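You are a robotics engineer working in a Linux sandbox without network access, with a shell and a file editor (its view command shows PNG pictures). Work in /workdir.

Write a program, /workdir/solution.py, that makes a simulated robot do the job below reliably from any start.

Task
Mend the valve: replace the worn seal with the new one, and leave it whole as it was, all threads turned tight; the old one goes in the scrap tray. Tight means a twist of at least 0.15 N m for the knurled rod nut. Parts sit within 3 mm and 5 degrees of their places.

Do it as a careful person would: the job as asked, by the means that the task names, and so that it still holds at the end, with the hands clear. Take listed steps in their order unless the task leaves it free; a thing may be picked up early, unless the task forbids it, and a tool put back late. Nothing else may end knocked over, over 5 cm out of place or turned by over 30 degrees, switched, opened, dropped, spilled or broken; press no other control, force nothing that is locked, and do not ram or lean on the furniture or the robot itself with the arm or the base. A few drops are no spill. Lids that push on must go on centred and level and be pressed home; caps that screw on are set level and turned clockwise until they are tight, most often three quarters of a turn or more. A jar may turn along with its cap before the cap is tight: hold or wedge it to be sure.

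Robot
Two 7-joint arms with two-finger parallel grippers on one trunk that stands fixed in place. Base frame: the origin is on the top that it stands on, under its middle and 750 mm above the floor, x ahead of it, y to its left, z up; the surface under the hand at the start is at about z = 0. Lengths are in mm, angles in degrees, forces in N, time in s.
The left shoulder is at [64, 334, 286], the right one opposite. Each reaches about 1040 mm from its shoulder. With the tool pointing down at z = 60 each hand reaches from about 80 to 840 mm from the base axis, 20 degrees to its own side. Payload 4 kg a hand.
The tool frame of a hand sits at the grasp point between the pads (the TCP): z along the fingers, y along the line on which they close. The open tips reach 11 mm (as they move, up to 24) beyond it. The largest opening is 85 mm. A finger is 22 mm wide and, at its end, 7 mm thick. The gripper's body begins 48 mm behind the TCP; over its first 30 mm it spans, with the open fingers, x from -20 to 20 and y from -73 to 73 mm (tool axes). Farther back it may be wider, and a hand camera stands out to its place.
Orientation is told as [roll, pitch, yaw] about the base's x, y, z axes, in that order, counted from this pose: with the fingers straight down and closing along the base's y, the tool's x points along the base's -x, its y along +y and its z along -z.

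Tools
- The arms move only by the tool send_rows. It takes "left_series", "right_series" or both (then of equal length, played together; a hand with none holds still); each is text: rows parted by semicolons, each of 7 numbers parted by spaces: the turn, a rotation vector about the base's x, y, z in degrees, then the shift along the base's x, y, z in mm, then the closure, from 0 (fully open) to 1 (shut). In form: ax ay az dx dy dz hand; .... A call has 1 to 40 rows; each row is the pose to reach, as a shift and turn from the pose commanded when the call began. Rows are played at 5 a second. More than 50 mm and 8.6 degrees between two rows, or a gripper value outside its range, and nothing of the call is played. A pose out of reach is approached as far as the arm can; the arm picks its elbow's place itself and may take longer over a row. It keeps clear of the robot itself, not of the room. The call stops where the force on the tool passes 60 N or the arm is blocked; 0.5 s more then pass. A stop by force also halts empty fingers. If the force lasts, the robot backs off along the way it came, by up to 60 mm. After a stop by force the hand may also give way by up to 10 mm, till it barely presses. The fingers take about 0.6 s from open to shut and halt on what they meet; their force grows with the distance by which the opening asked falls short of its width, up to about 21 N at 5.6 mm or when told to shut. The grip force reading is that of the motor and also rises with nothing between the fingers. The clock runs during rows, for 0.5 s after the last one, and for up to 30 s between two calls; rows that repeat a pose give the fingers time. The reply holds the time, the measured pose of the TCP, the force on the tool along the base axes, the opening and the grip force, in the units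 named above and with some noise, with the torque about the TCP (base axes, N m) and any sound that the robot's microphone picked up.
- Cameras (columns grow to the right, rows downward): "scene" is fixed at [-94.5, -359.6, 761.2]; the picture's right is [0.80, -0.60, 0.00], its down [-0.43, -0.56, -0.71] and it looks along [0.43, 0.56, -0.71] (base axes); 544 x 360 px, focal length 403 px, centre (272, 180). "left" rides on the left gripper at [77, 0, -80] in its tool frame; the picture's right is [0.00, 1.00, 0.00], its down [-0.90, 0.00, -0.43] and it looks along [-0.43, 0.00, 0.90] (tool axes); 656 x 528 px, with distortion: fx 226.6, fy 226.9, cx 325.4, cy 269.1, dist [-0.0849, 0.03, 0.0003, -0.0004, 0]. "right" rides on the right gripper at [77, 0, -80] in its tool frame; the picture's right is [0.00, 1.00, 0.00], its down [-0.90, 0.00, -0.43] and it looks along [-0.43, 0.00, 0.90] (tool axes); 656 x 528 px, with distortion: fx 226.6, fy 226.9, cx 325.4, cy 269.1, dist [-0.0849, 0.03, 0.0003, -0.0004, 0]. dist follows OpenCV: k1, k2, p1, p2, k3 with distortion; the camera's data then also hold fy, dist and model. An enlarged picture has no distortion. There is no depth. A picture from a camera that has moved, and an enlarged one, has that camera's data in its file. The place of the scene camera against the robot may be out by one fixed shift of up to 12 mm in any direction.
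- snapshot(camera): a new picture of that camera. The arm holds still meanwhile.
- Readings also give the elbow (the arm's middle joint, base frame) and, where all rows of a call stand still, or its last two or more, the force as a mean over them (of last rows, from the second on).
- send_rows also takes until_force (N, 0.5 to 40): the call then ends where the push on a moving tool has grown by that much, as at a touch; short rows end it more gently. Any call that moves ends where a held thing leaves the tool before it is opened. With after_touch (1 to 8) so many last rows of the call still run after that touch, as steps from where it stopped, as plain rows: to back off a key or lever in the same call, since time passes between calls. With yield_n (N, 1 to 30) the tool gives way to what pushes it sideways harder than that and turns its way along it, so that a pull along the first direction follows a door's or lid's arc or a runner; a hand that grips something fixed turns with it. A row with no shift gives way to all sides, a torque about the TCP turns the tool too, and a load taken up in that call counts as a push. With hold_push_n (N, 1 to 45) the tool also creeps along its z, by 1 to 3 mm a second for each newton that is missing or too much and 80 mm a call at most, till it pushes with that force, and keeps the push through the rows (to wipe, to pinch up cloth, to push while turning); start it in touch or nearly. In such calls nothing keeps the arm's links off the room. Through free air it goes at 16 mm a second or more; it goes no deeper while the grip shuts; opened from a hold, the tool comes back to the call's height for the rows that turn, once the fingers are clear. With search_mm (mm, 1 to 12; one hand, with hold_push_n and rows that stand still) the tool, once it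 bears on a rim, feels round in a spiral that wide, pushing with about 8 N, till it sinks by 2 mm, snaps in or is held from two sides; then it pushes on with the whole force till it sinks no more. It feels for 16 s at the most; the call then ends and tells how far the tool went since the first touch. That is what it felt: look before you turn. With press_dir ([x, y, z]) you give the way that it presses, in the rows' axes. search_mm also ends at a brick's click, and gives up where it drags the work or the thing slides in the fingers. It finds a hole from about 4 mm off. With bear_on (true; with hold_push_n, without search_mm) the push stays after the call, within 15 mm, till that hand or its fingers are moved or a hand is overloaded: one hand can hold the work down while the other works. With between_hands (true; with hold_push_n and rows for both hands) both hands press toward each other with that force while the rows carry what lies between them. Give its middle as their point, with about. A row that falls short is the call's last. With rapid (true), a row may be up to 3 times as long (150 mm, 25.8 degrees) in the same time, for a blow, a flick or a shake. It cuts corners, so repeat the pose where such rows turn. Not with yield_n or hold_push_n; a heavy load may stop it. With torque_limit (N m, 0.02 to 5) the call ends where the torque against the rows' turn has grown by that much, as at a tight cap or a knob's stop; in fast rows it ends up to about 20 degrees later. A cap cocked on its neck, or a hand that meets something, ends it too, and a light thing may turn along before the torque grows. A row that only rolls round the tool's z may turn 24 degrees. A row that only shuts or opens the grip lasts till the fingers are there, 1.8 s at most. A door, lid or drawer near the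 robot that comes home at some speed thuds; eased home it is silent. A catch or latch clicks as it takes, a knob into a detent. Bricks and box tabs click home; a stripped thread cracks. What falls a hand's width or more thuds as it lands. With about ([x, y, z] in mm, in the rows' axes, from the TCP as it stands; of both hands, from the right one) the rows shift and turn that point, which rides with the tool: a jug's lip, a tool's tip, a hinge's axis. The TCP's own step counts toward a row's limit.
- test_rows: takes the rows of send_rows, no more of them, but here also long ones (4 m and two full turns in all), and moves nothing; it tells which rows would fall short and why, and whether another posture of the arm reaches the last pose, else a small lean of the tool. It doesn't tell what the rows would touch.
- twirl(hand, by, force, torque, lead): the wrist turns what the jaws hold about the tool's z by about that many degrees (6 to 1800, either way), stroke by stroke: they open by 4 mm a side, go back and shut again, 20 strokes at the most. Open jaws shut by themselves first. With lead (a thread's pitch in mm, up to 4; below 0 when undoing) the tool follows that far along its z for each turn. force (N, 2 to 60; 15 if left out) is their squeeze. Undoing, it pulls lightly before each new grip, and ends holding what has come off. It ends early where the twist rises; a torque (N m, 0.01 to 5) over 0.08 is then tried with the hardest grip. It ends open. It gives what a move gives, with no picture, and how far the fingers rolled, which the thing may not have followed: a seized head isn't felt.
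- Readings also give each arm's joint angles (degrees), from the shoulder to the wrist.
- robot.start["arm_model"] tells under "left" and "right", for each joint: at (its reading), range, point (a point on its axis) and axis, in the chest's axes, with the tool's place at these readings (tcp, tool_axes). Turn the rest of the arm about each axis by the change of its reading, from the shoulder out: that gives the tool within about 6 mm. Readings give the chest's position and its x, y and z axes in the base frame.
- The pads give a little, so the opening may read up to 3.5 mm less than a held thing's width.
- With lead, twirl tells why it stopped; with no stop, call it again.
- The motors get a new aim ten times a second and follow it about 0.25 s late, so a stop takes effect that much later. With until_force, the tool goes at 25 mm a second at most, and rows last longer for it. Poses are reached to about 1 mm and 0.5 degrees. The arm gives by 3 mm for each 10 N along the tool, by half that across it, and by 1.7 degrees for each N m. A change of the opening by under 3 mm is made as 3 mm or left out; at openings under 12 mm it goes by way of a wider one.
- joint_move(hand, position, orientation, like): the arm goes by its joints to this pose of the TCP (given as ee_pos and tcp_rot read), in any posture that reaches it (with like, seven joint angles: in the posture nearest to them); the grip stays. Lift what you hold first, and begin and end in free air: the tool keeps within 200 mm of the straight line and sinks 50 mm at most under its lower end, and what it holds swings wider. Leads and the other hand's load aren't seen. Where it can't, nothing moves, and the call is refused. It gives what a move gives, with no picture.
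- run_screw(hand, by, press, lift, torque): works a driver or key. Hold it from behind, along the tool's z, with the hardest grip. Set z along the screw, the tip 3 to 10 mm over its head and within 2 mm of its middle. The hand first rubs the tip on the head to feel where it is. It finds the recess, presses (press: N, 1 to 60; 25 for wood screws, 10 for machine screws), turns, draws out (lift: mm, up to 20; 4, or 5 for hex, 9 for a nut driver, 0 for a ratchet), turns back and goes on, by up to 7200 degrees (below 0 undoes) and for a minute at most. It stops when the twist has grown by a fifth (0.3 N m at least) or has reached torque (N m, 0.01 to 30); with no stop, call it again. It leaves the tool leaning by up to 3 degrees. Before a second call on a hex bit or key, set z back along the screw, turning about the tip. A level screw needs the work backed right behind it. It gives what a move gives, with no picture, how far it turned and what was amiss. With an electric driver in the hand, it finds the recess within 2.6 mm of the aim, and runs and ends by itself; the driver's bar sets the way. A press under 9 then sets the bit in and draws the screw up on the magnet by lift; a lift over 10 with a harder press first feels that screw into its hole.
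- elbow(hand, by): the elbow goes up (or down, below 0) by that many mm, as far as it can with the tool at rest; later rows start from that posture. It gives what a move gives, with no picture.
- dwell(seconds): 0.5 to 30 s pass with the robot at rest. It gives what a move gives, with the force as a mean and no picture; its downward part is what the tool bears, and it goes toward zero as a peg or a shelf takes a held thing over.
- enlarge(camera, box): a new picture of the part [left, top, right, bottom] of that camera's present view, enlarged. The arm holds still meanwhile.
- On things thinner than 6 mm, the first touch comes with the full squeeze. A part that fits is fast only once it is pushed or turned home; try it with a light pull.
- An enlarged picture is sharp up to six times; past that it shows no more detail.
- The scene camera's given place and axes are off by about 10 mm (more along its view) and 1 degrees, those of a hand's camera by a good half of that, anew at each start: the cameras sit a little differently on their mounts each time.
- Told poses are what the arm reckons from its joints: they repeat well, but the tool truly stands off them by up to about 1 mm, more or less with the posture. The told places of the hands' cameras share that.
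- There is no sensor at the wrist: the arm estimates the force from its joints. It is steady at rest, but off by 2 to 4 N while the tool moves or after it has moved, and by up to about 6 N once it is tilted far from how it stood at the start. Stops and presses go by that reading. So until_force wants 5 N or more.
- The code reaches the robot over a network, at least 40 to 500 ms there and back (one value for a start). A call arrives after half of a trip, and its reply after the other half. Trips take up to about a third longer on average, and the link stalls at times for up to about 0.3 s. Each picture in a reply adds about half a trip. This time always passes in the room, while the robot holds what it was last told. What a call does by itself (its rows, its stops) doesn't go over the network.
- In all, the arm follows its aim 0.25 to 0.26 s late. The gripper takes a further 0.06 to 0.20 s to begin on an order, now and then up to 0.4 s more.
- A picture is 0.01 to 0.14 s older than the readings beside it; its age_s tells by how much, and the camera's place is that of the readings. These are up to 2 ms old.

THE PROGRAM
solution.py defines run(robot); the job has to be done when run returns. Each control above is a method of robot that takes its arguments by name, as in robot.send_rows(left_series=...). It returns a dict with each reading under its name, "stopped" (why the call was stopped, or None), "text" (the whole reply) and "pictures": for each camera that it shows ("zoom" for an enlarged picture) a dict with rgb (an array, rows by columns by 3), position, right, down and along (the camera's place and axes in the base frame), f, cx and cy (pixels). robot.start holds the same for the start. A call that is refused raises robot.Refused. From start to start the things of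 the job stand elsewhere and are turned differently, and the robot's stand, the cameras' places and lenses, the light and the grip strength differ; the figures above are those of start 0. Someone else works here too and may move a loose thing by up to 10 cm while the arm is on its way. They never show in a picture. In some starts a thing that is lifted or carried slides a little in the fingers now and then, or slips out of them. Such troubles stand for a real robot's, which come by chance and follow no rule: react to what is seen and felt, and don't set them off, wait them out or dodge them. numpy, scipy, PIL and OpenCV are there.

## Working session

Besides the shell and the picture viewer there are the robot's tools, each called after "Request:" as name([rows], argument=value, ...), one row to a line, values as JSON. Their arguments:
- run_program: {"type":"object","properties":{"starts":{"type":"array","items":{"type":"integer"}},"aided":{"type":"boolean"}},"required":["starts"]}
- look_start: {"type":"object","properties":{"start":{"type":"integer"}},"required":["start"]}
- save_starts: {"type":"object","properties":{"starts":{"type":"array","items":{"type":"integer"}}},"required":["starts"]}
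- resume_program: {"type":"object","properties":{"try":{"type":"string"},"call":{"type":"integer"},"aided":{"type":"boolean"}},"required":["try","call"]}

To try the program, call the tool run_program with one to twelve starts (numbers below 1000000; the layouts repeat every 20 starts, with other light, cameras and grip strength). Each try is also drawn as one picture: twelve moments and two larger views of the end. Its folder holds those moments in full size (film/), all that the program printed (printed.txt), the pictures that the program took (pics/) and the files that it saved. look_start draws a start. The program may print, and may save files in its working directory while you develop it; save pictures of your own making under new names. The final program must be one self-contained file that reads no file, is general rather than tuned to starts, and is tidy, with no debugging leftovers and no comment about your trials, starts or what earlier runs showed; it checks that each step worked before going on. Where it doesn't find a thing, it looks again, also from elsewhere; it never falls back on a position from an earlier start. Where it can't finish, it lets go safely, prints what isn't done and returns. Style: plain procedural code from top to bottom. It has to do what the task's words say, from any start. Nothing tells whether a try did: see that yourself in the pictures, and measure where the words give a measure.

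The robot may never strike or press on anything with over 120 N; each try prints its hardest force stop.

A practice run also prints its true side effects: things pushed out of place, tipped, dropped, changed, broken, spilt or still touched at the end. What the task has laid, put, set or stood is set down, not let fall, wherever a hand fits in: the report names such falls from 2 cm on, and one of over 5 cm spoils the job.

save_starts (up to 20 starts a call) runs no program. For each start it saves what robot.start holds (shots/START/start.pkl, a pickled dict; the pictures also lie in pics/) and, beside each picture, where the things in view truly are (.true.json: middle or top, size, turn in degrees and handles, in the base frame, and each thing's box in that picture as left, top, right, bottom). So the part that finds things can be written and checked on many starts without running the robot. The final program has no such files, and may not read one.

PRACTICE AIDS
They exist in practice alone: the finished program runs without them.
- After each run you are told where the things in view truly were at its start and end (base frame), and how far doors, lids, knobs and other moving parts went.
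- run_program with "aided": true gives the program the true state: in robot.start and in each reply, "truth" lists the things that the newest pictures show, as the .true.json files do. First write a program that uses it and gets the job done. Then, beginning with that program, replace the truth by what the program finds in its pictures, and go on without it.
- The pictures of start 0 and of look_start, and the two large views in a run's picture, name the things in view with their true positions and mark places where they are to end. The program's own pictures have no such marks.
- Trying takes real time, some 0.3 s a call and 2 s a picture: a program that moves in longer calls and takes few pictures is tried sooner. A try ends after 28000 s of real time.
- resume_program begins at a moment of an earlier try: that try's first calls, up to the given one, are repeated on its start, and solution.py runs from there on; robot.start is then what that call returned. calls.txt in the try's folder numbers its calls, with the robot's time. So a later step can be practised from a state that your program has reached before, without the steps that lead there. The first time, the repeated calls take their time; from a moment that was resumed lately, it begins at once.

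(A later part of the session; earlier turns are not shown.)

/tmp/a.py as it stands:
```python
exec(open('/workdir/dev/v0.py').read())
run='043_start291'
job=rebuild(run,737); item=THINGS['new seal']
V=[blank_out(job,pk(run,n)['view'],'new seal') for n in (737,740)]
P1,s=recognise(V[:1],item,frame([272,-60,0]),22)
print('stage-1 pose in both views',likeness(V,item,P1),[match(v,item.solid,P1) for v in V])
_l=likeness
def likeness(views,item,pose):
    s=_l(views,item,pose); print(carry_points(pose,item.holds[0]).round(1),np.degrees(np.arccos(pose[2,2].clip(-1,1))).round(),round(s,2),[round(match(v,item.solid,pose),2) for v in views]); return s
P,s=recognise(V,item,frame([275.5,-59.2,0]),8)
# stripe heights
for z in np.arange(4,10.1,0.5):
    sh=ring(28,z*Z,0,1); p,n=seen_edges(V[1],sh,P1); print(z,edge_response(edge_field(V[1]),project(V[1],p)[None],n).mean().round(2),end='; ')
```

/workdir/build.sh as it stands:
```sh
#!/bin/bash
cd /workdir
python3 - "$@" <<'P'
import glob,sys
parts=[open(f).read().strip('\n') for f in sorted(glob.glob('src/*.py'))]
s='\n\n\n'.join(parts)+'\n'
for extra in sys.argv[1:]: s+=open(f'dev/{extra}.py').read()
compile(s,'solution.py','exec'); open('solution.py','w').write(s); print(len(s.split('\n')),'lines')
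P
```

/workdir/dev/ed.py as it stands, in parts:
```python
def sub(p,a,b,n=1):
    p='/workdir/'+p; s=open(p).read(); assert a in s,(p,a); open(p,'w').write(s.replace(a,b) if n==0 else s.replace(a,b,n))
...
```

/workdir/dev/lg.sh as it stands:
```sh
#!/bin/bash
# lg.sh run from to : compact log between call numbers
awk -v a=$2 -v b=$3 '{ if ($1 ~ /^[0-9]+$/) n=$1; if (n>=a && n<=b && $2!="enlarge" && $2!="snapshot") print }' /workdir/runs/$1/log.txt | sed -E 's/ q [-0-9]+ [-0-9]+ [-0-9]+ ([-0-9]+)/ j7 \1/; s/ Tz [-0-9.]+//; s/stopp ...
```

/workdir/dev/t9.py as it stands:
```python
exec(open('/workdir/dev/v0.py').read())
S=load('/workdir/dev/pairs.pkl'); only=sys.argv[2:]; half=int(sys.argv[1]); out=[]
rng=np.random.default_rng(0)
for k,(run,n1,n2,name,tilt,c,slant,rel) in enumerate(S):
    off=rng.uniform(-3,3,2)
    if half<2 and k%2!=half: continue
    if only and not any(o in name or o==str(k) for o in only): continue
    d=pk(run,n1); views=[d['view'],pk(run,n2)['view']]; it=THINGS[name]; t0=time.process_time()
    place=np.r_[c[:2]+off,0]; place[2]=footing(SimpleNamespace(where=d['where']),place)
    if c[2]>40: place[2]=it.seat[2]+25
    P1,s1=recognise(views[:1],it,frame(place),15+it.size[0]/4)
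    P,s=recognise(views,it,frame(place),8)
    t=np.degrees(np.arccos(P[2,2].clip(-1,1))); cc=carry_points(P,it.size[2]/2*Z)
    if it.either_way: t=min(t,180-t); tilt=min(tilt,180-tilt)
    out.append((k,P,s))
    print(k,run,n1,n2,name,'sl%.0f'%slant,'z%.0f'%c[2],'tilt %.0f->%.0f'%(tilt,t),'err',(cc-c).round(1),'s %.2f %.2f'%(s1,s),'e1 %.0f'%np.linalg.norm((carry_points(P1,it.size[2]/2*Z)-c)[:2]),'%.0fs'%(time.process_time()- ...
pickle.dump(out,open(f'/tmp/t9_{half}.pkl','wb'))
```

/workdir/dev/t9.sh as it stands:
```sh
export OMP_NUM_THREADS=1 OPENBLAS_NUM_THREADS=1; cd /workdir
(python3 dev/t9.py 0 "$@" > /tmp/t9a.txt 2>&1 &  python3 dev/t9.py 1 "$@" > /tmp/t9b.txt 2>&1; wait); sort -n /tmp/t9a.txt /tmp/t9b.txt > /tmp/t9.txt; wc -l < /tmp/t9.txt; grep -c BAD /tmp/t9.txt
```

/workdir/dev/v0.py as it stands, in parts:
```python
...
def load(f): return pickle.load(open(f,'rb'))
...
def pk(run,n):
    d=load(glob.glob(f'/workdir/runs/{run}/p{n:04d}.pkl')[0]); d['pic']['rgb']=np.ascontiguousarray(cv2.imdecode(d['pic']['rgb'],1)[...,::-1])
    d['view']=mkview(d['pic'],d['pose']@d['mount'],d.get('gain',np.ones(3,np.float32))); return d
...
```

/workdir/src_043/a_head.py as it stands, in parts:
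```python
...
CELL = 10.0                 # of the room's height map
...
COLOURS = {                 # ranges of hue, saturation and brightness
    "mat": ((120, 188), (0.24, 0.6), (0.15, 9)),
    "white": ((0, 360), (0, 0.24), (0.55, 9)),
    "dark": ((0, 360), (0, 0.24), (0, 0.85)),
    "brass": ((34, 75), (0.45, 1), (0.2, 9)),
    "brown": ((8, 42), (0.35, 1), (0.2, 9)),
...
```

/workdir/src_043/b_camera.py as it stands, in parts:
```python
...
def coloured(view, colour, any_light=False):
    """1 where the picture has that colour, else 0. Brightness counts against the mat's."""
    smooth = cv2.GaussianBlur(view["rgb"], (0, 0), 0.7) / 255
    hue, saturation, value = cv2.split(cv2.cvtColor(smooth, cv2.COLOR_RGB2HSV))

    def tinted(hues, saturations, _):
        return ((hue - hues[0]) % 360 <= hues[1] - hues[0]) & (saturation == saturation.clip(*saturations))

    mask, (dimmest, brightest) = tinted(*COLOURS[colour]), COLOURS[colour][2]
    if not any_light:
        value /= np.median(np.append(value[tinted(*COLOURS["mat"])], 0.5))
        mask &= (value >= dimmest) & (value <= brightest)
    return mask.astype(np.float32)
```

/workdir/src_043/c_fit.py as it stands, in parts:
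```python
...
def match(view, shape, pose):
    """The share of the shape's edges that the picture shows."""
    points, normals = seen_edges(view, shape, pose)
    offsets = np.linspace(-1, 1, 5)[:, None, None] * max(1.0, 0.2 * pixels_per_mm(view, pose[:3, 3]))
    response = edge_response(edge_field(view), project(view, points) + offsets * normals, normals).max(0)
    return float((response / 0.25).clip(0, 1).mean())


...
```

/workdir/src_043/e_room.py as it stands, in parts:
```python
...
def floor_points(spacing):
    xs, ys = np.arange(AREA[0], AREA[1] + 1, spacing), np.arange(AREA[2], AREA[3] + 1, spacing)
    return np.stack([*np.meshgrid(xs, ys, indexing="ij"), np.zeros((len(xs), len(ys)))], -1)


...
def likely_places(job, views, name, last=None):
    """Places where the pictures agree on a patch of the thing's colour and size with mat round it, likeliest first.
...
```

```bash
cd /workdir && python3 - <<'E'
exec(open('dev/ed.py').read())
sub('src/a_head.py','"white": ((0, 360), (0, 0.24), (0.55, 9)),','"white": ((0, 360), (0, 0.32), (0.55, 9)),')
sub('src/b_camera.py','''    mask, (dimmest, brightest) = tinted(*COLOURS[colour]), COLOURS[colour][2]
    if not any_light:
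        value /= np.median(np.append(value[tinted(*COLOURS["mat"])], 0.5))
''','''    mat, (dimmest, brightest) = tinted(*COLOURS["mat"]), COLOURS[colour][2]
    mask = mat if colour == "mat" else tinted(*COLOURS[colour]) & ~mat
    if not any_light:
        value /= np.median(np.append(value[mat], 0.5))
''')
E
cat > dev/t18.py <<'E'
"""rank of the true new seal among likely places, for two limits of white"""
exec(open('/workdir/dev/v0.py').read())
import re,os
for run in [r for r in sorted(os.listdir('/workdir/runs')) if r[:3] in ('037','038','040','042','043')]:
    L=open(f'/workdir/runs/{run}/log.txt').read().split('\n')
    ns=[int(x.split()[0]) for x in L if re.match(r'\d+ snapshot',x)][:10 if run>='043' else 8]
    D=[pk(run,n) for n in ns]
    n=[int(x.split()[0]) for x in L if re.match(r'\d+ enlarge',x)]
    true=next(d['where']['new seal'] for d in (load(f'/workdir/runs/{run}/p{k:04d}.pkl') for k in n) if 'new seal' in d['where'])
    job=SimpleNamespace(room=np.zeros(floor_points(CELL).shape[:2]))
    res=[]
    for lim in (0.24,0.32):
        COLOURS['white']=((0,360),(0,lim),(0.55,9))
        pl=likely_places(job,[d['view'] for d in D],'new seal')
        dist=np.linalg.norm(pl[:,:2]-true[:2,3],axis=1)
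        res.append((int(dist.argmin()),round(float(dist.min())),len(pl)))
    print(run,res)
E
python3 dev/t18.py; python3 /tmp/a.py 2>&1 | tail -22
```

```text
037_start245 [(0, 8, 74), (0, 8, 73)]
037_start253 [(0, 12, 88), (0, 12, 94)]
037_start254 [(0, 3, 90), (0, 3, 89)]
037_start256 [(0, 1, 83), (0, 1, 91)]
037_start317 [(0, 7, 88), (0, 7, 87)]
037_start319 [(0, 4, 82), (0, 4, 80)]
037_start338 [(0, 11, 76), (0, 11, 76)]
037_start361 [(0, 5, 84), (0, 5, 88)]
038_start321 [(0, 6, 94), (0, 6, 96)]
038_start322 [(0, 4, 64), (0, 4, 64)]
038_start327 [(0, 6, 84), (0, 6, 85)]
038_start328 [(0, 5, 83), (0, 5, 81)]
038_start329 [(0, 3, 83), (0, 3, 82)]
038_start361 [(0, 5, 86), (0, 5, 86)]
038_start363 [(0, 6, 81), (0, 6, 85)]
038_start366 [(0, 5, 77), (0, 5, 80)]
040_start361 [(0, 5, 85), (0, 5, 88)]
040_start363 [(0, 5, 87), (0, 5, 87)]
040_start380 [(0, 2, 90), (0, 2, 91)]
040_start381 [(0, 6, 90), (0, 6, 93)]
040_start382 [(0, 4, 59), (0, 4, 60)]
040_start383 [(0, 8, 80), (0, 8, 78)]
040_start384 [(0, 2, 89), (0, 2, 91)]
040_start385 [(0, 2, 87), (0, 2, 87)]
042_start261 [(0, 2, 82), (0, 2, 88)]
042_start262 [(0, 3, 58), (0, 3, 62)]
042_start264 [(0, 7, 79), (0, 7, 79)]
042_start267 [(0, 6, 81), (0, 6, 78)]
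042_start268 [(0, 4, 94), (0, 4, 93)]
042_start269 [(0, 6, 87), (0, 6, 96)]
042_start271 [(0, 4, 100), (0, 4, 104)]
042_start272 [(0, 8, 85), (0, 8, 82)]
043_start281 [(0, 4, 85), (0, 4, 87)]
043_start282 [(0, 3, 75), (0, 3, 84)]
043_start283 [(0, 7, 96), (0, 7, 100)]
043_start286 [(0, 10, 74), (0, 10, 83)]
043_start288 [(0, 5, 96), (0, 5, 100)]
043_start289 [(0, 5, 82), (0, 5, 86)]
043_start291 [(0, 6, 92), (0, 6, 92)]
043_start292 [(0, 0, 84), (0, 0, 87)]
[274.5 -58.9  -8.3] 35.0 0.11 [0.38, 0.43]
[274.8 -67.2  12.7] 30.0 -0.11 [0.33, 0.33]
[276.8 -67.5  27.2] 24.0 0.0 [0.28, 0.42]
[275.2 -60.   12.7] 30.0 0.16 [0.46, 0.44]
[275.4 -59.2  20.7] 33.0 0.16 [0.48, 0.45]
[274.8 -54.1  15.3] 60.0 0.04 [0.3, 0.32]
[275.3 -53.2   8.5] 57.0 0.12 [0.35, 0.36]
[275.  -59.9  15.3] 60.0 0.45 [0.49, 0.7]
[275.  -59.1  14.5] 55.0 0.43 [0.44, 0.7]
[275.  -65.   15.3] 60.0 -0.04 [0.3, 0.3]
[275.4 -65.8  17.3] 56.0 -0.04 [0.34, 0.28]
[275.1 -59.4  15.3] 60.0 0.31 [0.57, 0.58]
[275.  -59.1  15.2] 62.0 0.34 [0.56, 0.61]
[268.4 -68.   14. ] 90.0 0.0 [0.13, 0.19]
[266.5 -65.2   0.6] 91.0 -0.2 [0.32, 0.21]
[275.  -59.4  14. ] 90.0 0.8 [0.81, 0.8]
[275.  -59.5  14.2] 91.0 0.79 [0.78, 0.81]
[268.4 -68.   14. ] 90.0 0.0 [0.13, 0.19]
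[266.5 -65.2   0.6] 89.0 -0.17 [0.32, 0.21]
[275.  -59.4  14. ] 90.0 0.8 [0.81, 0.8]
[275.  -59.5  14.2] 89.0 0.79 [0.78, 0.8]
4.0 0.01; 4.5 0.02; 5.0 0.05; 5.5 0.29; 6.0 0.56; 6.5 0.31; 7.0 0.1; 7.5 0.11; 8.0 0.46; 8.5 0.52; 9.0 0.15; 9.5 0.03; 10.0 0.01; 
```

```bash
cd /workdir && bash dev/t9.sh; diff <(sed 's/ [0-9]*s / /' /tmp/t9.txt) <(sed 's/ [0-9]*s / /' /tmp/t9_before.txt); grep BAD /tmp/t9.txt
```

```text
144
4
3,4c3,4
< 2 014_start4 285 231 first nut sl9 z11 tilt 90->90 err [-0.1 -0.3 -0.1] 0.86 0.81 e1 1 3s 
< 3 014_start4 397 401 cover sl9 z22 tilt 90->90 err [ 0.1  0.1 -0. ] 0.88 0.80 e1 4 8s 
---
> 2 014_start4 285 231 first nut sl9 z11 tilt 90->90 err [-0.1 -0.3 -0.1] 0.86 0.81 e1 1 4s 
> 3 014_start4 397 401 cover sl9 z22 tilt 90->90 err [ 0.1  0.1 -0. ] 0.88 0.80 e1 4 9s 
6,7c6,7
< 5 016_start1 293 299 first nut sl1 z7 tilt 180->180 err [-0.6 -0.4  0. ] 0.91 0.92 e1 1 3s 
< 6 016_start10 216 321 first nut sl8 z11 tilt 90->92 err [-0.7  1.2  2.7] 0.78 0.71 e1 1 3s 
---
> 5 016_start1 293 299 first nut sl1 z7 tilt 180->180 err [-0.6 -0.4  0. ] 0.91 0.92 e1 1 4s 
> 6 016_start10 216 321 first nut sl8 z11 tilt 90->92 err [-0.7  1.2  2.7] 0.78 0.71 e1 1 4s 
9,10c9,10
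< 8 016_start10 271 274 cover sl9 z8 tilt 0->0 err [-0.8 -0.3  0. ] 0.97 0.86 e1 1 8s 
< 9 016_start6 152 223 first nut sl9 z7 tilt 0->0 err [-0.4 -0.1  0. ] 1.00 1.00 e1 1 3s 
---
> 8 016_start10 271 274 cover sl9 z8 tilt 0->0 err [-0.8 -0.3  0. ] 0.97 0.86 e1 1 9s 
> 9 016_start6 152 223 first nut sl9 z7 tilt 0->0 err [-0.4 -0.1  0. ] 1.00 1.00 e1 1 4s 
12,16c12,16
< 11 016_start6 503 748 cover sl5 z8 tilt 0->0 err [-0.3 -0.3  0. ] 1.00 0.99 e1 1 8s 
< 12 016_start6 503 509 first nut sl1 z11 tilt 90->90 err [ 0.4 -0.2 -0.1] 0.84 0.84 e1 1 3s 
< 13 016_start6 533 539 first nut sl9 z7 tilt 0->0 err [-0.7  0.   0. ] 1.00 1.00 e1 1 3s 
< 14 016_start6 559 565 first nut sl9 z7 tilt 180->180 err [0.5 0.2 0. ] 0.85 0.89 e1 1 3s 
< 15 016_start6 601 605 barrel sl9 z14 tilt 0->0 err [0.2 0.1 0. ] 0.98 0.98 e1 0 14s 
---
> 11 016_start6 503 748 cover sl5 z8 tilt 0->0 err [-0.3 -0.3  0. ] 1.00 0.99 e1 1 9s 
> 12 016_start6 503 509 first nut sl1 z11 tilt 90->90 err [ 0.4 -0.2 -0.1] 0.84 0.84 e1 1 4s 
> 13 016_start6 533 539 first nut sl9 z7 tilt 0->0 err [-0.7  0.   0. ] 1.00 1.00 e1 1 4s 
> 14 016_start6 559 565 first nut sl9 z7 tilt 180->180 err [0.5 0.2 0. ] 0.85 0.89 e1 1 4s 
> 15 016_start6 601 605 barrel sl9 z14 tilt 0->0 err [0.2 0.1 0. ] 0.98 0.98 e1 0 16s 
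18c18
< 17 016_start6 676 851 first nut sl17 z7 tilt 180->180 err [0.2 0.  0. ] 0.92 0.94 e1 1 3s 
---
> 17 016_start6 676 851 first nut sl17 z7 tilt 180->180 err [0.2 0.  0. ] 0.92 0.94 e1 1 4s 
20,22c20,22
< 19 016_start6 769 775 cover sl3 z22 tilt 90->90 err [-0.1 -0.4 -0. ] 0.96 0.90 e1 0 8s 
< 20 016_start6 800 808 cover sl10 z8 tilt 0->0 err [-0.1  0.4  0. ] 0.99 0.97 e1 0 7s 
< 21 016_start6 1137 1139 first nut sl10 z7 tilt 0->0 err [0.4 0.1 0. ] 1.00 1.00 e1 0 3s 
---
> 19 016_start6 769 775 cover sl3 z22 tilt 90->90 err [-0.1 -0.4 -0. ] 0.96 0.90 e1 0 9s 
> 20 016_start6 800 808 cover sl10 z8 tilt 0->0 err [-0.1  0.4  0. ] 0.99 0.97 e1 0 8s 
> 21 016_start6 1137 1139 first nut sl10 z7 tilt 0->0 err [0.4 0.1 0. ] 1.00 1.00 e1 0 4s 
24,25c24,25
< 23 016_start6 1227 1235 first nut sl9 z7 tilt 0->0 err [-0.  -0.3  0. ] 1.00 0.99 e1 0 3s 
< 24 018_start11 262 265 first nut sl6 z7 tilt 0->0 err [ 0.3 -0.3  0. ] 1.00 0.99 e1 1 3s 
---
> 23 016_start6 1227 1235 first nut sl9 z7 tilt 0->0 err [-0.  -0.3  0. ] 1.00 0.99 e1 0 4s 
> 24 018_start11 262 265 first nut sl6 z7 tilt 0->0 err [ 0.3 -0.3  0. ] 1.00 0.99 e1 1 4s 
27,29c27,29
< 26 018_start11 364 367 first nut sl7 z7 tilt 0->0 err [ 0.9 -0.2  0. ] 1.00 0.99 e1 1 3s 
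< 27 018_start11 465 468 first nut sl2 z7 tilt 180->180 err [ 0.2 -0.6  0. ] 0.90 0.90 e1 2 3s 
< 28 018_start11 465 793 first nut sl10 z7 tilt 0->0 err [-0.3 -0.7  0. ] 1.00 0.93 e1 1 3s 
---
> 26 018_start11 364 367 first nut sl7 z7 tilt 0->0 err [ 0.9 -0.2  0. ] 1.00 0.99 e1 1 4s 
> 27 018_start11 465 468 first nut sl2 z7 tilt 180->180 err [ 0.2 -0.6  0. ] 0.90 0.90 e1 2 4s 
> 28 018_start11 465 793 first nut sl10 z7 tilt 0->0 err [-0.3 -0.7  0. ] 1.00 0.93 e1 1 4s 
35c35
< 34 018_start11 700 913 barrel sl1 z14 tilt 0->0 err [-0.6 -1.3  0. ] 1.00 0.97 e1 2 14s 
---
> 34 018_start11 700 913 barrel sl1 z14 tilt 0->0 err [-0.6 -1.3  0. ] 1.00 0.97 e1 2 16s 
42c42
< 41 018_start11 933 964 barrel sl2 z18 tilt 175->174 err [-0.4 -0.6  1.4] 0.99 0.85 e1 2 14s 
---
> 41 018_start11 933 964 barrel sl2 z18 tilt 175->174 err [-0.4 -0.6  1.4] 0.99 0.85 e1 2 16s 
44,46c44,46
< 43 018_start11 1015 1018 barrel sl2 z14 tilt 180->180 err [ 0.2 -0.5  0. ] 0.97 0.95 e1 1 14s 
< 44 018_start11 1041 1047 barrel sl2 z14 tilt 180->180 err [-0.5 -1.2  0. ] 0.97 0.91 e1 2 14s 
< 45 018_start12 158 430 first nut sl6 z97 tilt 0->1 err [ 0.1 -0.3  0.1] 0.93 0.87 e1 2 4s 
---
> 43 018_start11 1015 1018 barrel sl2 z14 tilt 180->180 err [ 0.2 -0.5  0. ] 0.97 0.95 e1 1 15s 
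> 44 018_start11 1041 1047 barrel sl2 z14 tilt 180->180 err [-0.5 -1.2  0. ] 0.97 0.91 e1 2 15s 
> 45 018_start12 158 430 first nut sl6 z97 tilt 0->1 err [ 0.1 -0.3  0.1] 0.93 0.87 e1 2 3s 
65c65
< 64 018_start13 743 746 barrel sl4 z17 tilt 8->3 err [-1.4 -1.   1.2] 1.00 0.88 e1 2 14s 
---
> 64 018_start13 743 746 barrel sl4 z17 tilt 8->3 err [-1.4 -1.   1.2] 1.00 0.88 e1 2 15s 
88c88
< 87 018_start18 562 519 cover sl4 z108 tilt 0->0 err [ 0.4  0.7 -1. ] 0.99 0.98 e1 1 7s 
---
> 87 018_start18 562 519 cover sl4 z108 tilt 0->0 err [ 0.4  0.7 -1. ] 0.99 0.98 e1 1 8s 
95c95
< 94 018_start7 414 417 cover sl4 z8 tilt 0->0 err [-0.7  0.8  0. ] 1.00 0.97 e1 1 8s 
---
> 94 018_start7 414 417 cover sl4 z8 tilt 0->0 err [-0.7  0.8  0. ] 1.00 0.97 e1 1 7s 
107c107
< 106 018_start8 305 308 cover sl2 z8 tilt 0->0 err [ 0.4 -1.5  0. ] 1.00 0.96 e1 2 8s 
---
> 106 018_start8 305 308 cover sl2 z8 tilt 0->0 err [ 0.4 -1.5  0. ] 1.00 0.96 e1 2 7s 
113c113
< 112 018_start8 437 440 first nut sl8 z7 tilt 0->0 err [ 0.6 -0.8  0. ] 1.00 0.99 e1 1 4s 
---
> 112 018_start8 437 440 first nut sl8 z7 tilt 0->0 err [ 0.6 -0.8  0. ] 1.00 0.99 e1 1 3s 
119c119
< 118 018_start9 237 240 first nut sl2 z11 tilt 90->90 err [-0.5 -0.1 -0.1] 0.85 0.81 e1 1 4s 
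---
> 118 018_start9 237 240 first nut sl2 z11 tilt 90->90 err [-0.5 -0.1 -0.1] 0.85 0.81 e1 1 3s 
125c125
< 124 018_start9 416 419 first nut sl6 z11 tilt 90->90 err [-0.3  0.3 -0.1] 0.83 0.81 e1 1 4s 
---
> 124 018_start9 416 419 first nut sl6 z11 tilt 90->90 err [-0.3  0.3 -0.1] 0.83 0.81 e1 1 3s 
128c128
< 127 018_start9 494 497 first nut sl2 z11 tilt 90->90 err [-0.3  0.3 -0.1] 0.83 0.80 e1 0 3s 
---
> 127 018_start9 494 497 first nut sl2 z11 tilt 90->90 err [-0.3  0.3 -0.1] 0.83 0.80 e1 0 4s 
29 018_start11 580 498 first nut sl3 z11 tilt 90->91 err [ 2.4 -0.3  6.2] s 0.80 0.65 e1 2 3s BAD
92 018_start7 324 364 first nut sl0 z11 tilt 156->30 err [ 1.5  0.6 -1. ] s 0.81 0.91 e1 1 3s BAD
96 018_start7 464 477 first nut sl10 z10 tilt 162->180 err [-1.9 -0.5 -3. ] s 0.81 0.82 e1 2 3s BAD
142 017_start1 326 329 piston sl0 z10 tilt 115->115 err [6.9 0.2 1.2] s 0.90 0.86 e1 6 4s BAD
```

```bash
cd /workdir && python3 dev/lint.py | grep -v "shadow\|unused local"; awk 'length>120' src/*.py; ./build.sh hook
```

```text
unused ['NUT', 'NUT_BELOW', 'SEAL']
long [1530, 1541, 1546, 1547, 1564, 1565, 1566, 1571, 1598, 1610, 1619, 1634, 1644, 1653]
1585 lines
```

Request:
run_program(starts=[361,362,386,387,388,389,390,391])

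```text
start 361: the program ran to its end; ended at 1171 s after 550 calls; force stops 0; side effects: none; picture: runs/044_start361/film.png
truly, at the start (base frame, mm): new seal middle [148.0, 147.0, 7.0], turned -136.0 degrees; air barrel middle [240.0, 72.0, 60.0], turned -90.0 degrees; brass piston middle [240.0, 72.0, 76.0], turned -90.0 degrees; end cover middle [240.0, 72.0, 82.0], turned -90.0 degrees; knurled rod nut middle [240.0, 98.0, 97.0], turned -90.0 degrees; knurled rod nut middle [240.0, 46.0, 97.0], turned -90.0 degrees; scrap tray top [240.0, -118.0, 4.0], turned -69.0 degrees; valve leaflet middle [443.0, -46.0, 133.0], turned -91.0 degrees; scrap tray middle [240.0, -118.0, 20.0], turned -69.0 degrees
truly, at the end (base frame, mm): new seal middle [240.0, 72.0, 49.0], turned -61.0 degrees; air barrel middle [240.0, 72.0, 60.0], turned -90.0 degrees; brass piston middle [240.0, 72.0, 76.0], turned -82.0 degrees; end cover middle [240.0, 72.0, 82.0], turned -90.0 degrees; knurled rod nut middle [240.0, 98.0, 97.0], turned 109.0 degrees; knurled rod nut middle [240.0, 46.0, 97.0], turned -116.0 degrees; worn seal middle [242.0, -117.0, 11.0], turned -159.0 degrees; scrap tray top [240.0, -118.0, 4.0], turned -69.0 degrees
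[call 404] [call 411] [call 413] Mishap: the first nut got a twist of only 0.12 N m.
The valve is mended, its nuts are tight and the worn seal is in the scrap tray.
END calls 550 t 1171.2 main right

start 362: the program ran to its end; ended at 1157 s after 516 calls; force stops 0; side effects: none; picture: runs/044_start362/film.png
truly, at the start (base frame, mm): new seal middle [230.0, -244.0, 7.0], turned -143.0 degrees; air barrel middle [380.0, 13.0, 60.0], turned 45.0 degrees; brass piston middle [380.0, 13.0, 76.0], turned 45.0 degrees; end cover middle [380.0, 13.0, 82.0], turned 45.0 degrees; knurled rod nut middle [362.0, -6.0, 97.0], turned 45.0 degrees; knurled rod nut middle [399.0, 31.0, 97.0], turned 45.0 degrees; scrap tray top [581.0, 204.0, 4.0], turned 45.0 degrees; scrap tray middle [581.0, 204.0, 20.0], turned 45.0 degrees; valve leaflet middle [252.0, 208.0, 133.0], turned 43.0 degrees
truly, at the end (base frame, mm): new seal middle [381.0, 13.0, 49.0], turned -23.0 degrees; air barrel middle [380.0, 12.0, 60.0], turned 45.0 degrees; brass piston middle [380.0, 13.0, 76.0], turned 45.0 degrees; end cover middle [381.0, 12.0, 82.0], turned 45.0 degrees; knurled rod nut middle [362.0, -6.0, 97.0], turned -121.0 degrees; knurled rod nut middle [399.0, 31.0, 97.0], turned -111.0 degrees; worn seal middle [583.0, 202.0, 11.0], turned -37.0 degrees; scrap tray top [581.0, 204.0, 4.0], turned 45.0 degrees; supply carton middle [419.0, 653.0, 55.0], turned 48.0 degrees
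The valve is mended, its nuts are tight and the worn seal is in the scrap tray.
END calls 516 t 1157.0 main left

start 386: the program ran to its end; ended at 1115 s after 483 calls; force stops 0; side effects: none; picture: runs/044_start386/film.png
truly, at the start (base frame, mm): new seal middle [73.0, 76.0, 7.0], turned 145.0 degrees; air barrel middle [240.0, 122.0, 60.0], turned -90.0 degrees; brass piston middle [240.0, 122.0, 76.0], turned -90.0 degrees; end cover middle [240.0, 122.0, 82.0], turned -90.0 degrees; knurled rod nut middle [240.0, 148.0, 97.0], turned -90.0 degrees; knurled rod nut middle [240.0, 96.0, 97.0], turned -90.0 degrees; scrap tray top [310.0, -94.0, 4.0], turned -59.0 degrees; valve leaflet middle [568.0, 54.0, 133.0], turned -107.0 degrees; scrap tray middle [310.0, -94.0, 20.0], turned -59.0 degrees
truly, at the end (base frame, mm): new seal middle [240.0, 122.0, 49.0], turned -167.0 degrees; air barrel middle [240.0, 122.0, 60.0], turned -90.0 degrees; brass piston middle [240.0, 122.0, 76.0], turned -90.0 degrees; end cover middle [240.0, 122.0, 82.0], turned -90.0 degrees; knurled rod nut middle [240.0, 148.0, 97.0], turned 108.0 degrees; knurled rod nut middle [240.0, 96.0, 97.0], turned 124.0 degrees; worn seal middle [313.0, -93.0, 11.0], turned -149.0 degrees; scrap tray top [310.0, -94.0, 4.0], turned -59.0 degrees
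The valve is mended, its nuts are tight and the worn seal is in the scrap tray.
END calls 483 t 1115.4 main right

start 387: the program ran to its end; ended at 1464 s after 591 calls; force stops 0; side effects: none; picture: runs/044_start387/film.png
truly, at the start (base frame, mm): new seal middle [275.0, 146.0, 7.0], turned 147.0 degrees; air barrel middle [190.0, 72.0, 60.0], turned -90.0 degrees; brass piston middle [190.0, 72.0, 76.0], turned -90.0 degrees; end cover middle [190.0, 72.0, 82.0], turned -90.0 degrees; knurled rod nut middle [190.0, 98.0, 97.0], turned -90.0 degrees; knurled rod nut middle [190.0, 46.0, 97.0], turned -90.0 degrees; scrap tray top [285.0, -161.0, 4.0], turned -74.0 degrees; valve leaflet middle [485.0, -18.0, 133.0], turned -84.0 degrees; scrap tray middle [285.0, -161.0, 20.0], turned -74.0 degrees; parts box middle [640.0, 542.0, 23.0], turned -97.0 degrees; supply carton middle [615.0, -408.0, 55.0], turned -87.0 degrees
truly, at the end (base frame, mm): new seal middle [190.0, 72.0, 49.0], turned 177.0 degrees; air barrel middle [190.0, 72.0, 60.0], turned -90.0 degrees; brass piston middle [190.0, 72.0, 76.0], turned 53.0 degrees; end cover middle [190.0, 72.0, 82.0], turned -90.0 degrees; knurled rod nut middle [190.0, 98.0, 97.0], turned 134.0 degrees; knurled rod nut middle [190.0, 46.0, 97.0], turned 145.0 degrees; worn seal middle [286.0, -161.0, 11.0], turned -165.0 degrees; scrap tray top [285.0, -161.0, 4.0], turned -74.0 degrees; supply carton middle [615.0, -408.0, 55.0], turned -87.0 degrees
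[call 308] Mishap: the piston is not between the fingers.
[call 383] Mishap: the right hand stopped: stopped in row 4 (right hand): the held thing left the tool; the commanded pose is now the measured one.
The valve is mended, its nuts are tight and the worn seal is in the scrap tray.
END calls 591 t 1463.5 main right

start 388: the program ran to its end; ended at 1068 s after 475 calls; force stops 0; side effects: none; picture: runs/044_start388/film.png
truly, at the start (base frame, mm): new seal middle [303.0, -128.0, 7.0], turned -178.0 degrees; air barrel middle [240.0, -28.0, 60.0], turned -90.0 degrees; brass piston middle [240.0, -28.0, 76.0], turned -90.0 degrees; end cover middle [240.0, -28.0, 82.0], turned -90.0 degrees; knurled rod nut middle [240.0, -2.0, 97.0], turned -90.0 degrees; knurled rod nut middle [240.0, -54.0, 97.0], turned -90.0 degrees; scrap tray top [267.0, -295.0, 4.0], turned -106.0 degrees; valve leaflet middle [509.0, -17.0, 133.0], turned -111.0 degrees; supply carton middle [665.0, -508.0, 55.0], turned -87.0 degrees; scrap tray middle [267.0, -295.0, 20.0], turned -106.0 degrees
truly, at the end (base frame, mm): new seal middle [240.0, -28.0, 49.0], turned -88.0 degrees; air barrel middle [240.0, -28.0, 60.0], turned -90.0 degrees; brass piston middle [240.0, -28.0, 76.0], turned -92.0 degrees; end cover middle [240.0, -28.0, 82.0], turned -90.0 degrees; knurled rod nut middle [240.0, -2.0, 97.0], turned 130.0 degrees; knurled rod nut middle [240.0, -54.0, 97.0], turned 139.0 degrees; worn seal middle [269.0, -296.0, 11.0], turned -16.0 degrees; scrap tray top [267.0, -295.0, 4.0], turned -106.0 degrees
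The valve is mended, its nuts are tight and the worn seal is in the scrap tray.
END calls 475 t 1068.0 main left

start 389: the program ran to its end; ended at 1327 s after 528 calls; force stops 0; side effects: none; picture: runs/044_start389/film.png
truly, at the start (base frame, mm): new seal middle [127.0, 179.0, 7.0], turned 139.0 degrees; air barrel middle [190.0, 72.0, 60.0], turned -90.0 degrees; brass piston middle [190.0, 72.0, 76.0], turned -90.0 degrees; end cover middle [190.0, 72.0, 82.0], turned -90.0 degrees; knurled rod nut middle [190.0, 98.0, 97.0], turned -90.0 degrees; knurled rod nut middle [190.0, 46.0, 97.0], turned -90.0 degrees; scrap tray top [261.0, -170.0, 4.0], turned -72.0 degrees; valve leaflet middle [505.0, -33.0, 133.0], turned -98.0 degrees; scrap tray middle [261.0, -170.0, 20.0], turned -72.0 degrees
truly, at the end (base frame, mm): new seal middle [190.0, 72.0, 49.0], turned 19.0 degrees; air barrel middle [190.0, 72.0, 60.0], turned -90.0 degrees; brass piston middle [190.0, 72.0, 76.0], turned -90.0 degrees; end cover middle [190.0, 72.0, 82.0], turned -90.0 degrees; knurled rod nut middle [190.0, 98.0, 97.0], turned 146.0 degrees; knurled rod nut middle [190.0, 46.0, 97.0], turned -178.0 degrees; worn seal middle [262.0, -171.0, 11.0], turned 18.0 degrees; scrap tray top [261.0, -170.0, 4.0], turned -72.0 degrees; supply carton middle [615.0, -408.0, 55.0], turned -87.0 degrees
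[call 322] Mishap: the left hand stopped: stopped in row 4 (left hand): the held thing left the tool; the commanded pose is now the measured one.
The valve is mended, its nuts are tight and the worn seal is in the scrap tray.
END calls 528 t 1326.5 main left

start 390: the program ran to its end; ended at 1256 s after 519 calls; force stops 0; side effects: none; picture: runs/044_start390/film.png
truly, at the start (base frame, mm): new seal middle [121.0, 141.0, 7.0], turned 54.0 degrees; air barrel middle [240.0, 122.0, 60.0], turned -90.0 degrees; brass piston middle [240.0, 122.0, 76.0], turned -90.0 degrees; end cover middle [240.0, 122.0, 82.0], turned -90.0 degrees; knurled rod nut middle [240.0, 148.0, 97.0], turned -90.0 degrees; knurled rod nut middle [240.0, 96.0, 97.0], turned -90.0 degrees; scrap tray top [151.0, -54.0, 4.0], turned -76.0 degrees; valve leaflet middle [447.0, 83.0, 133.0], turned -91.0 degrees; scrap tray middle [151.0, -54.0, 20.0], turned -76.0 degrees; parts box middle [690.0, 592.0, 23.0], turned -97.0 degrees
truly, at the end (base frame, mm): new seal middle [240.0, 122.0, 49.0], turned 100.0 degrees; air barrel middle [240.0, 122.0, 60.0], turned -90.0 degrees; brass piston middle [240.0, 122.0, 76.0], turned 166.0 degrees; end cover middle [240.0, 122.0, 82.0], turned -90.0 degrees; knurled rod nut middle [240.0, 148.0, 97.0], turned 123.0 degrees; knurled rod nut middle [240.0, 96.0, 97.0], turned -30.0 degrees; worn seal middle [153.0, -53.0, 11.0], turned -166.0 degrees; scrap tray top [151.0, -54.0, 4.0], turned -76.0 degrees
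[call 316] Mishap: the piston is not between the fingers.
The valve is mended, its nuts are tight and the worn seal is in the scrap tray.
END calls 519 t 1256.0 main right

start 391: the program ran to its end; ended at 1356 s after 542 calls; force stops 0; side effects: none; picture: runs/044_start391/film.png
truly, at the start (base frame, mm): new seal middle [274.0, 212.0, 7.0], turned -11.0 degrees; air barrel middle [240.0, 72.0, 60.0], turned -90.0 degrees; brass piston middle [240.0, 72.0, 76.0], turned -90.0 degrees; end cover middle [240.0, 72.0, 82.0], turned -90.0 degrees; knurled rod nut middle [240.0, 98.0, 97.0], turned -90.0 degrees; knurled rod nut middle [240.0, 46.0, 97.0], turned -90.0 degrees; scrap tray top [175.0, -152.0, 4.0], turned -129.0 degrees; valve leaflet middle [486.0, 68.0, 133.0], turned -99.0 degrees; supply carton middle [665.0, -408.0, 55.0], turned -87.0 degrees; parts box middle [690.0, 542.0, 23.0], turned -97.0 degrees
truly, at the end (base frame, mm): new seal middle [240.0, 72.0, 49.0], turned -175.0 degrees; air barrel middle [240.0, 72.0, 60.0], turned -90.0 degrees; brass piston middle [240.0, 72.0, 76.0], turned -99.0 degrees; end cover middle [240.0, 72.0, 82.0], turned -90.0 degrees; knurled rod nut middle [240.0, 98.0, 97.0], turned 127.0 degrees; knurled rod nut middle [240.0, 46.0, 97.0], turned 130.0 degrees; worn seal middle [176.0, -154.0, 11.0], turned -39.0 degrees; scrap tray top [175.0, -152.0, 4.0], turned -129.0 degrees
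The valve is mended, its nuts are tight and the worn seal is in the scrap tray.
END calls 542 t 1355.5 main left
```

```bash
cd /workdir; bash dev/lg.sh 044_start361 388 460 210
```

```text
388 r t803 | 239.9 97.8 116.7 | -0.1 0.0 127.1 F -1.1 -0.6 0.4 w 30.7 0.1 j7 -136
389 r t808 | 240.1 97.5 116.7 | 0.0 0.2 7.1 F -0.5 -1.7 -0.1 w 30.7 0.1 j7 69
390 r t810 | 240.1 97.8 116.8 | 0.1 0.2 7.1 F -0.6 -0.3 0.7 w 22.0 19.8 j7 69
391 r t815 | 240.1 97.7 116.2 | 0.0 0.2 127.1 F -2.2 -3.6 0.7 w 21.7 19.8 j7 -137
  fit 239.93 97.91 90.26 y90.1 -> 239.93 97.91 89.94 y90.1 q0.79
  look first nut OK 
393 r t816 | 240.0 97.7 116.2 | 0.1 0.2 127.1 F -1.2 -1.8 -0.3 w 30.7 0.1 j7 -137
394 r t822 | 240.4 97.6 116.7 | 0.0 0.3 7.2 F -1.4 -1.4 -0.1 w 30.7 0.2 j7 69
395 r t823 | 240.3 97.8 116.7 | 0.0 0.3 7.2 F -1.2 -0.3 -0.3 w 22.0 19.2 j7 69
396 r t829 | 240.0 97.4 116.1 | 0.1 0.0 126.9 F -0.7 -1.4 -1.9 w 21.7 20.4 j7 -137
  fit 239.93 97.91 89.94 y90.1 -> 239.93 97.91 90.18 y90.1 q0.75
  look first nut OK 
398 r t831 | 240.6 98.0 117.1 | 0.1 0.0 126.9 F -0.8 -1.5 0.3 w 30.7 0.1 j7 -137
>> cinch first nut
399 r t832 | 240.7 97.5 149.7 | 0.0 0.0 126.9 F -0.4 0.1 0.8 w 30.7 0.0 j7 -135
400 r t839 | 239.7 98.1 149.8 | 0.0 0.0 7.5 F -0.1 -0.5 -0.3 w 30.7 0.0 j7 70
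  fit 239.93 97.91 93.00 y90.1 -> 239.93 97.91 90.89 y90.1 q0.94
  look first nut OK 
402 r until_=8 t841 | 239.8 97.8 117.7 | 0.0 0.0 7.4 F -0.8 -0.7 -0.2 w 30.7 0.0 j7 68
403 r t842 | 239.8 98.0 117.8 | 0.0 0.0 7.4 F -0.7 0.4 -0.1 w 21.7 19.8 j7 68
404 r t845 | 237.7 101.9 114.7 | -2.7 -1.1 -48.3 F -2.6 -1.7 0.5 w 22.0 19.8 j7 20 STOP8: the held thing left the tool; the commanded pose is now the measured one
!! MISHAP the right hand stopped: STOP8: the held thing left the tool; the commanded pose is now the measured one
405 r t847 | 237.7 101.8 114.6 | -2.7 -1.1 -48.3 F -1.3 -0.8 0.3 w 31.3 0.2 j7 20
>> cinch first nut
406 r t848 | 237.6 101.4 149.9 | -2.6 -1.1 -48.3 F -1.3 -1.1 -0.6 w 31.3 0.0 j7 22
407 r t850 | 240.5 98.1 150.2 | 0.1 -0.1 7.2 F -0.5 -1.1 0.1 w 31.3 0.0 j7 70
  fit 239.93 97.91 93.00 y90.1 -> 239.93 97.91 91.42 y90.1 q0.87
  look first nut OK 
409 r until_=8 t853 | 240.5 98.5 118.4 | 0.1 0.0 7.2 F -0.5 -0.6 1.3 w 31.3 0.1 j7 68
410 r t854 | 240.6 98.2 118.4 | 0.0 0.0 7.2 F -0.2 -1.9 1.2 w 22.0 19.2 j7 68
411 r t857 | 238.6 100.8 115.0 | -2.8 -1.3 -48.0 F -2.3 -3.2 0.5 w 22.0 19.8 j7 20 STOP8: the held thing left the tool; the commanded pose is now the measured one
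!! MISHAP the right hand stopped: STOP8: the held thing left the tool; the commanded pose is now the measured one
412 r t858 | 238.6 100.8 114.9 | -2.8 -1.3 -48.0 F -1.1 -1.7 0.6 w 31.3 0.0 j7 20
413 r t859 | 238.6 100.3 149.8 | -2.8 -1.3 -48.0 F -0.7 -1.7 -1.8 w 31.3 0.0 j7 22
!! MISHAP the first nut got a twist of only 0.12 N m
>> recover
>> free_hands
414 l t860 | 370.4 499.8 400.4 | 0.1 0.0 -151.5 F 0.1 -0.3 -0.5 w 85.2 0.0 j7 1
415 r t863 | 238.8 100.6 400.0 | -2.8 -1.3 -48.0 F -1.8 -1.1 0.1 w 31.3 0.0 j7 36
416 r t864 | 238.8 100.6 399.9 | -2.8 -1.3 -48.0 F -1.8 -1.1 0.0 w 31.3 0.1 j7 36
417 join r t868 | 369.9 -500.4 400.7 | 0.0 0.1 151.4 F -1.7 -0.5 0.6 w 31.3 0.0 j7 0
>> put_on first nut
418 r t873 | 239.2 98.0 399.7 | -0.1 0.0 -89.8 F -0.5 -1.2 -0.2 w 31.3 0.0 j7 10
419 r t876 | 239.9 98.1 150.3 | -0.2 0.1 -89.8 F -1.5 -1.0 -0.1 w 31.3 0.0 j7 2
  fit 239.93 97.91 93.00 y90.1 -> 239.93 97.91 90.55 y90.1 q0.86
  look first nut OK 
>> tighten first nut
421 r t877 | 240.0 98.1 150.7 | -0.2 0.1 -89.9 F -1.5 -1.0 -0.2 w 31.3 0.1 j7 2
422 r t880 | 240.4 97.7 150.5 | 0.3 0.0 7.2 F -1.4 -0.6 0.0 w 31.3 0.1 j7 83
  fit 239.93 97.91 93.00 y90.1 -> 239.93 97.91 91.00 y90.1 q0.90
  look first nut OK 
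424 r until_=8 t883 | 239.9 98.2 117.8 | 0.2 0.0 7.1 F -0.9 -0.3 1.1 w 31.3 0.0 j7 80
425 r t884 | 240.0 97.9 118.0 | 0.2 0.0 7.1 F -0.8 -0.4 0.8 w 22.0 19.6 j7 80
426 r t889 | 240.1 97.7 117.1 | 0.1 0.0 127.2 F -0.4 -2.1 -1.0 w 22.0 19.5 j7 -117
  fit 239.93 97.91 91.00 y90.1 -> 239.93 97.91 90.24 y90.1 q0.79
  look first nut OK 
428 r t890 | 240.4 98.2 117.6 | 0.1 0.0 127.2 F -0.6 -2.2 -0.3 w 31.3 0.0 j7 -117
429 r t896 | 240.2 97.8 116.9 | 0.3 -0.1 7.2 F -1.6 -0.9 1.0 w 31.3 0.1 j7 80
430 r t897 | 240.3 97.9 117.0 | 0.3 -0.2 7.2 F -1.2 -1.1 2.5 w 22.0 19.1 j7 80
431 r t902 | 239.8 98.2 116.9 | 0.2 0.0 127.3 F -2.5 -2.8 0.4 w 22.0 18.8 j7 -118
  fit 239.93 97.91 90.24 y90.1 -> 239.93 97.91 90.29 y90.1 q0.78
  look first nut OK 
433 r t903 | 239.8 98.1 116.8 | 0.2 0.1 127.3 F -1.1 -0.5 0.1 w 31.3 0.1 j7 -118
434 r t908 | 240.4 97.6 117.2 | 0.1 -0.1 7.3 F -0.6 -0.8 0.2 w 31.3 0.1 j7 80
435 r t910 | 240.3 98.0 117.5 | 0.1 -0.1 7.2 F -0.9 -1.4 0.8 w 22.0 20.4 j7 80
436 r t915 | 239.9 97.9 116.9 | -0.1 -0.2 127.1 F -1.7 -1.4 -0.3 w 22.0 20.0 j7 -117
  fit 239.93 97.91 90.29 y90.1 -> 239.93 97.91 90.20 y90.1 q0.78
  look first nut OK 
438 r t916 | 239.9 97.9 116.9 | -0.1 -0.2 127.1 F -1.8 -1.1 -0.3 w 31.3 0.0 j7 -117
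>> cinch first nut
439 r t917 | 240.4 98.0 150.0 | -0.1 -0.2 127.1 F -1.7 0.2 0.0 w 31.3 0.0 j7 -117
440 r t924 | 240.2 97.9 150.4 | 0.1 -0.1 7.3 F -1.5 -1.3 -0.6 w 31.3 0.0 j7 84
  fit 239.93 97.91 93.00 y90.1 -> 239.93 97.91 90.59 y90.1 q0.90
  look first nut OK 
442 r until_=8 t926 | 239.4 97.6 117.5 | 0.1 -0.1 7.2 F -0.7 -0.6 -0.1 w 31.3 0.1 j7 82
443 r t928 | 239.4 97.6 117.7 | 0.1 -0.1 7.2 F -0.7 -0.4 0.0 w 22.0 19.3 j7 82
444 r t930 | 239.6 99.9 114.5 | -2.6 -1.5 -47.9 F -16.4 -30.0 3.7 w 21.7 19.8 j7 37
445 r t932 | 241.9 100.7 115.0 | -1.7 -1.0 -111.5 F -29.0 0.9 -4.6 w 22.0 20.2 j7 -14
446 r t934 | 240.7 96.7 119.7 | -2.6 -0.1 -175.7 F -13.1 29.2 -6.7 w 22.0 19.7 j7 -67
447 r t937 | 239.9 97.7 121.0 | 0.3 0.2 127.4 F -2.6 -4.1 7.5 w 21.7 19.2 j7 -115
448 r t939 | 239.9 97.7 121.0 | 0.3 0.2 127.4 F -2.2 -1.1 0.6 w 30.7 0.1 j7 -115
>> cinch first nut
449 r t940 | 239.3 98.2 150.4 | 0.2 0.1 127.4 F -1.1 -0.4 -0.6 w 30.7 0.1 j7 -116
450 r t946 | 240.1 98.1 149.4 | 0.1 -0.1 7.1 F -1.5 -1.1 -0.7 w 30.7 0.0 j7 86
  fit 239.93 97.91 93.00 y90.1 -> 239.93 97.91 90.41 y90.1 q0.93
  look first nut OK 
452 r until_=8 t949 | 240.0 98.1 117.0 | 0.1 -0.1 7.0 F -1.7 -0.9 -1.2 w 30.7 0.1 j7 84
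453 r t950 | 240.1 97.8 117.1 | 0.1 -0.1 7.0 F -1.6 -2.1 0.1 w 22.0 19.7 j7 84
454 r t952 | 240.3 99.3 114.6 | -2.7 -1.7 -48.2 F -15.3 -29.9 3.0 w 22.0 19.7 j7 39
455 r t954 | 241.6 100.5 115.0 | -1.6 -0.9 -111.4 F -28.6 -0.2 -0.6 w 21.7 20.1 j7 -11
456 r t957 | 241.1 96.8 119.9 | -2.3 -0.4 -175.7 F -11.6 28.7 -7.9 w 21.7 19.2 j7 -64
457 r t959 | 240.0 97.4 120.8 | 0.0 -0.1 127.2 F -0.4 -4.5 8.6 w 22.0 19.6 j7 -113
458 r t961 | 240.0 97.4 120.7 | 0.0 -0.1 127.2 F 0.1 -0.1 1.0 w 30.4 0.1 j7 -113
459 r t962 | 239.9 97.5 150.1 | 0.0 -0.1 127.1 F -0.4 -0.7 -0.1 w 30.7 0.0 j7 -113
  fit 239.93 97.91 90.00 y90.1 -> 239.93 97.91 89.95 y90.1 q0.91
  look first nut OK 
>> put_on second nut
>> start_nut second nut
>> pick right second nut
```

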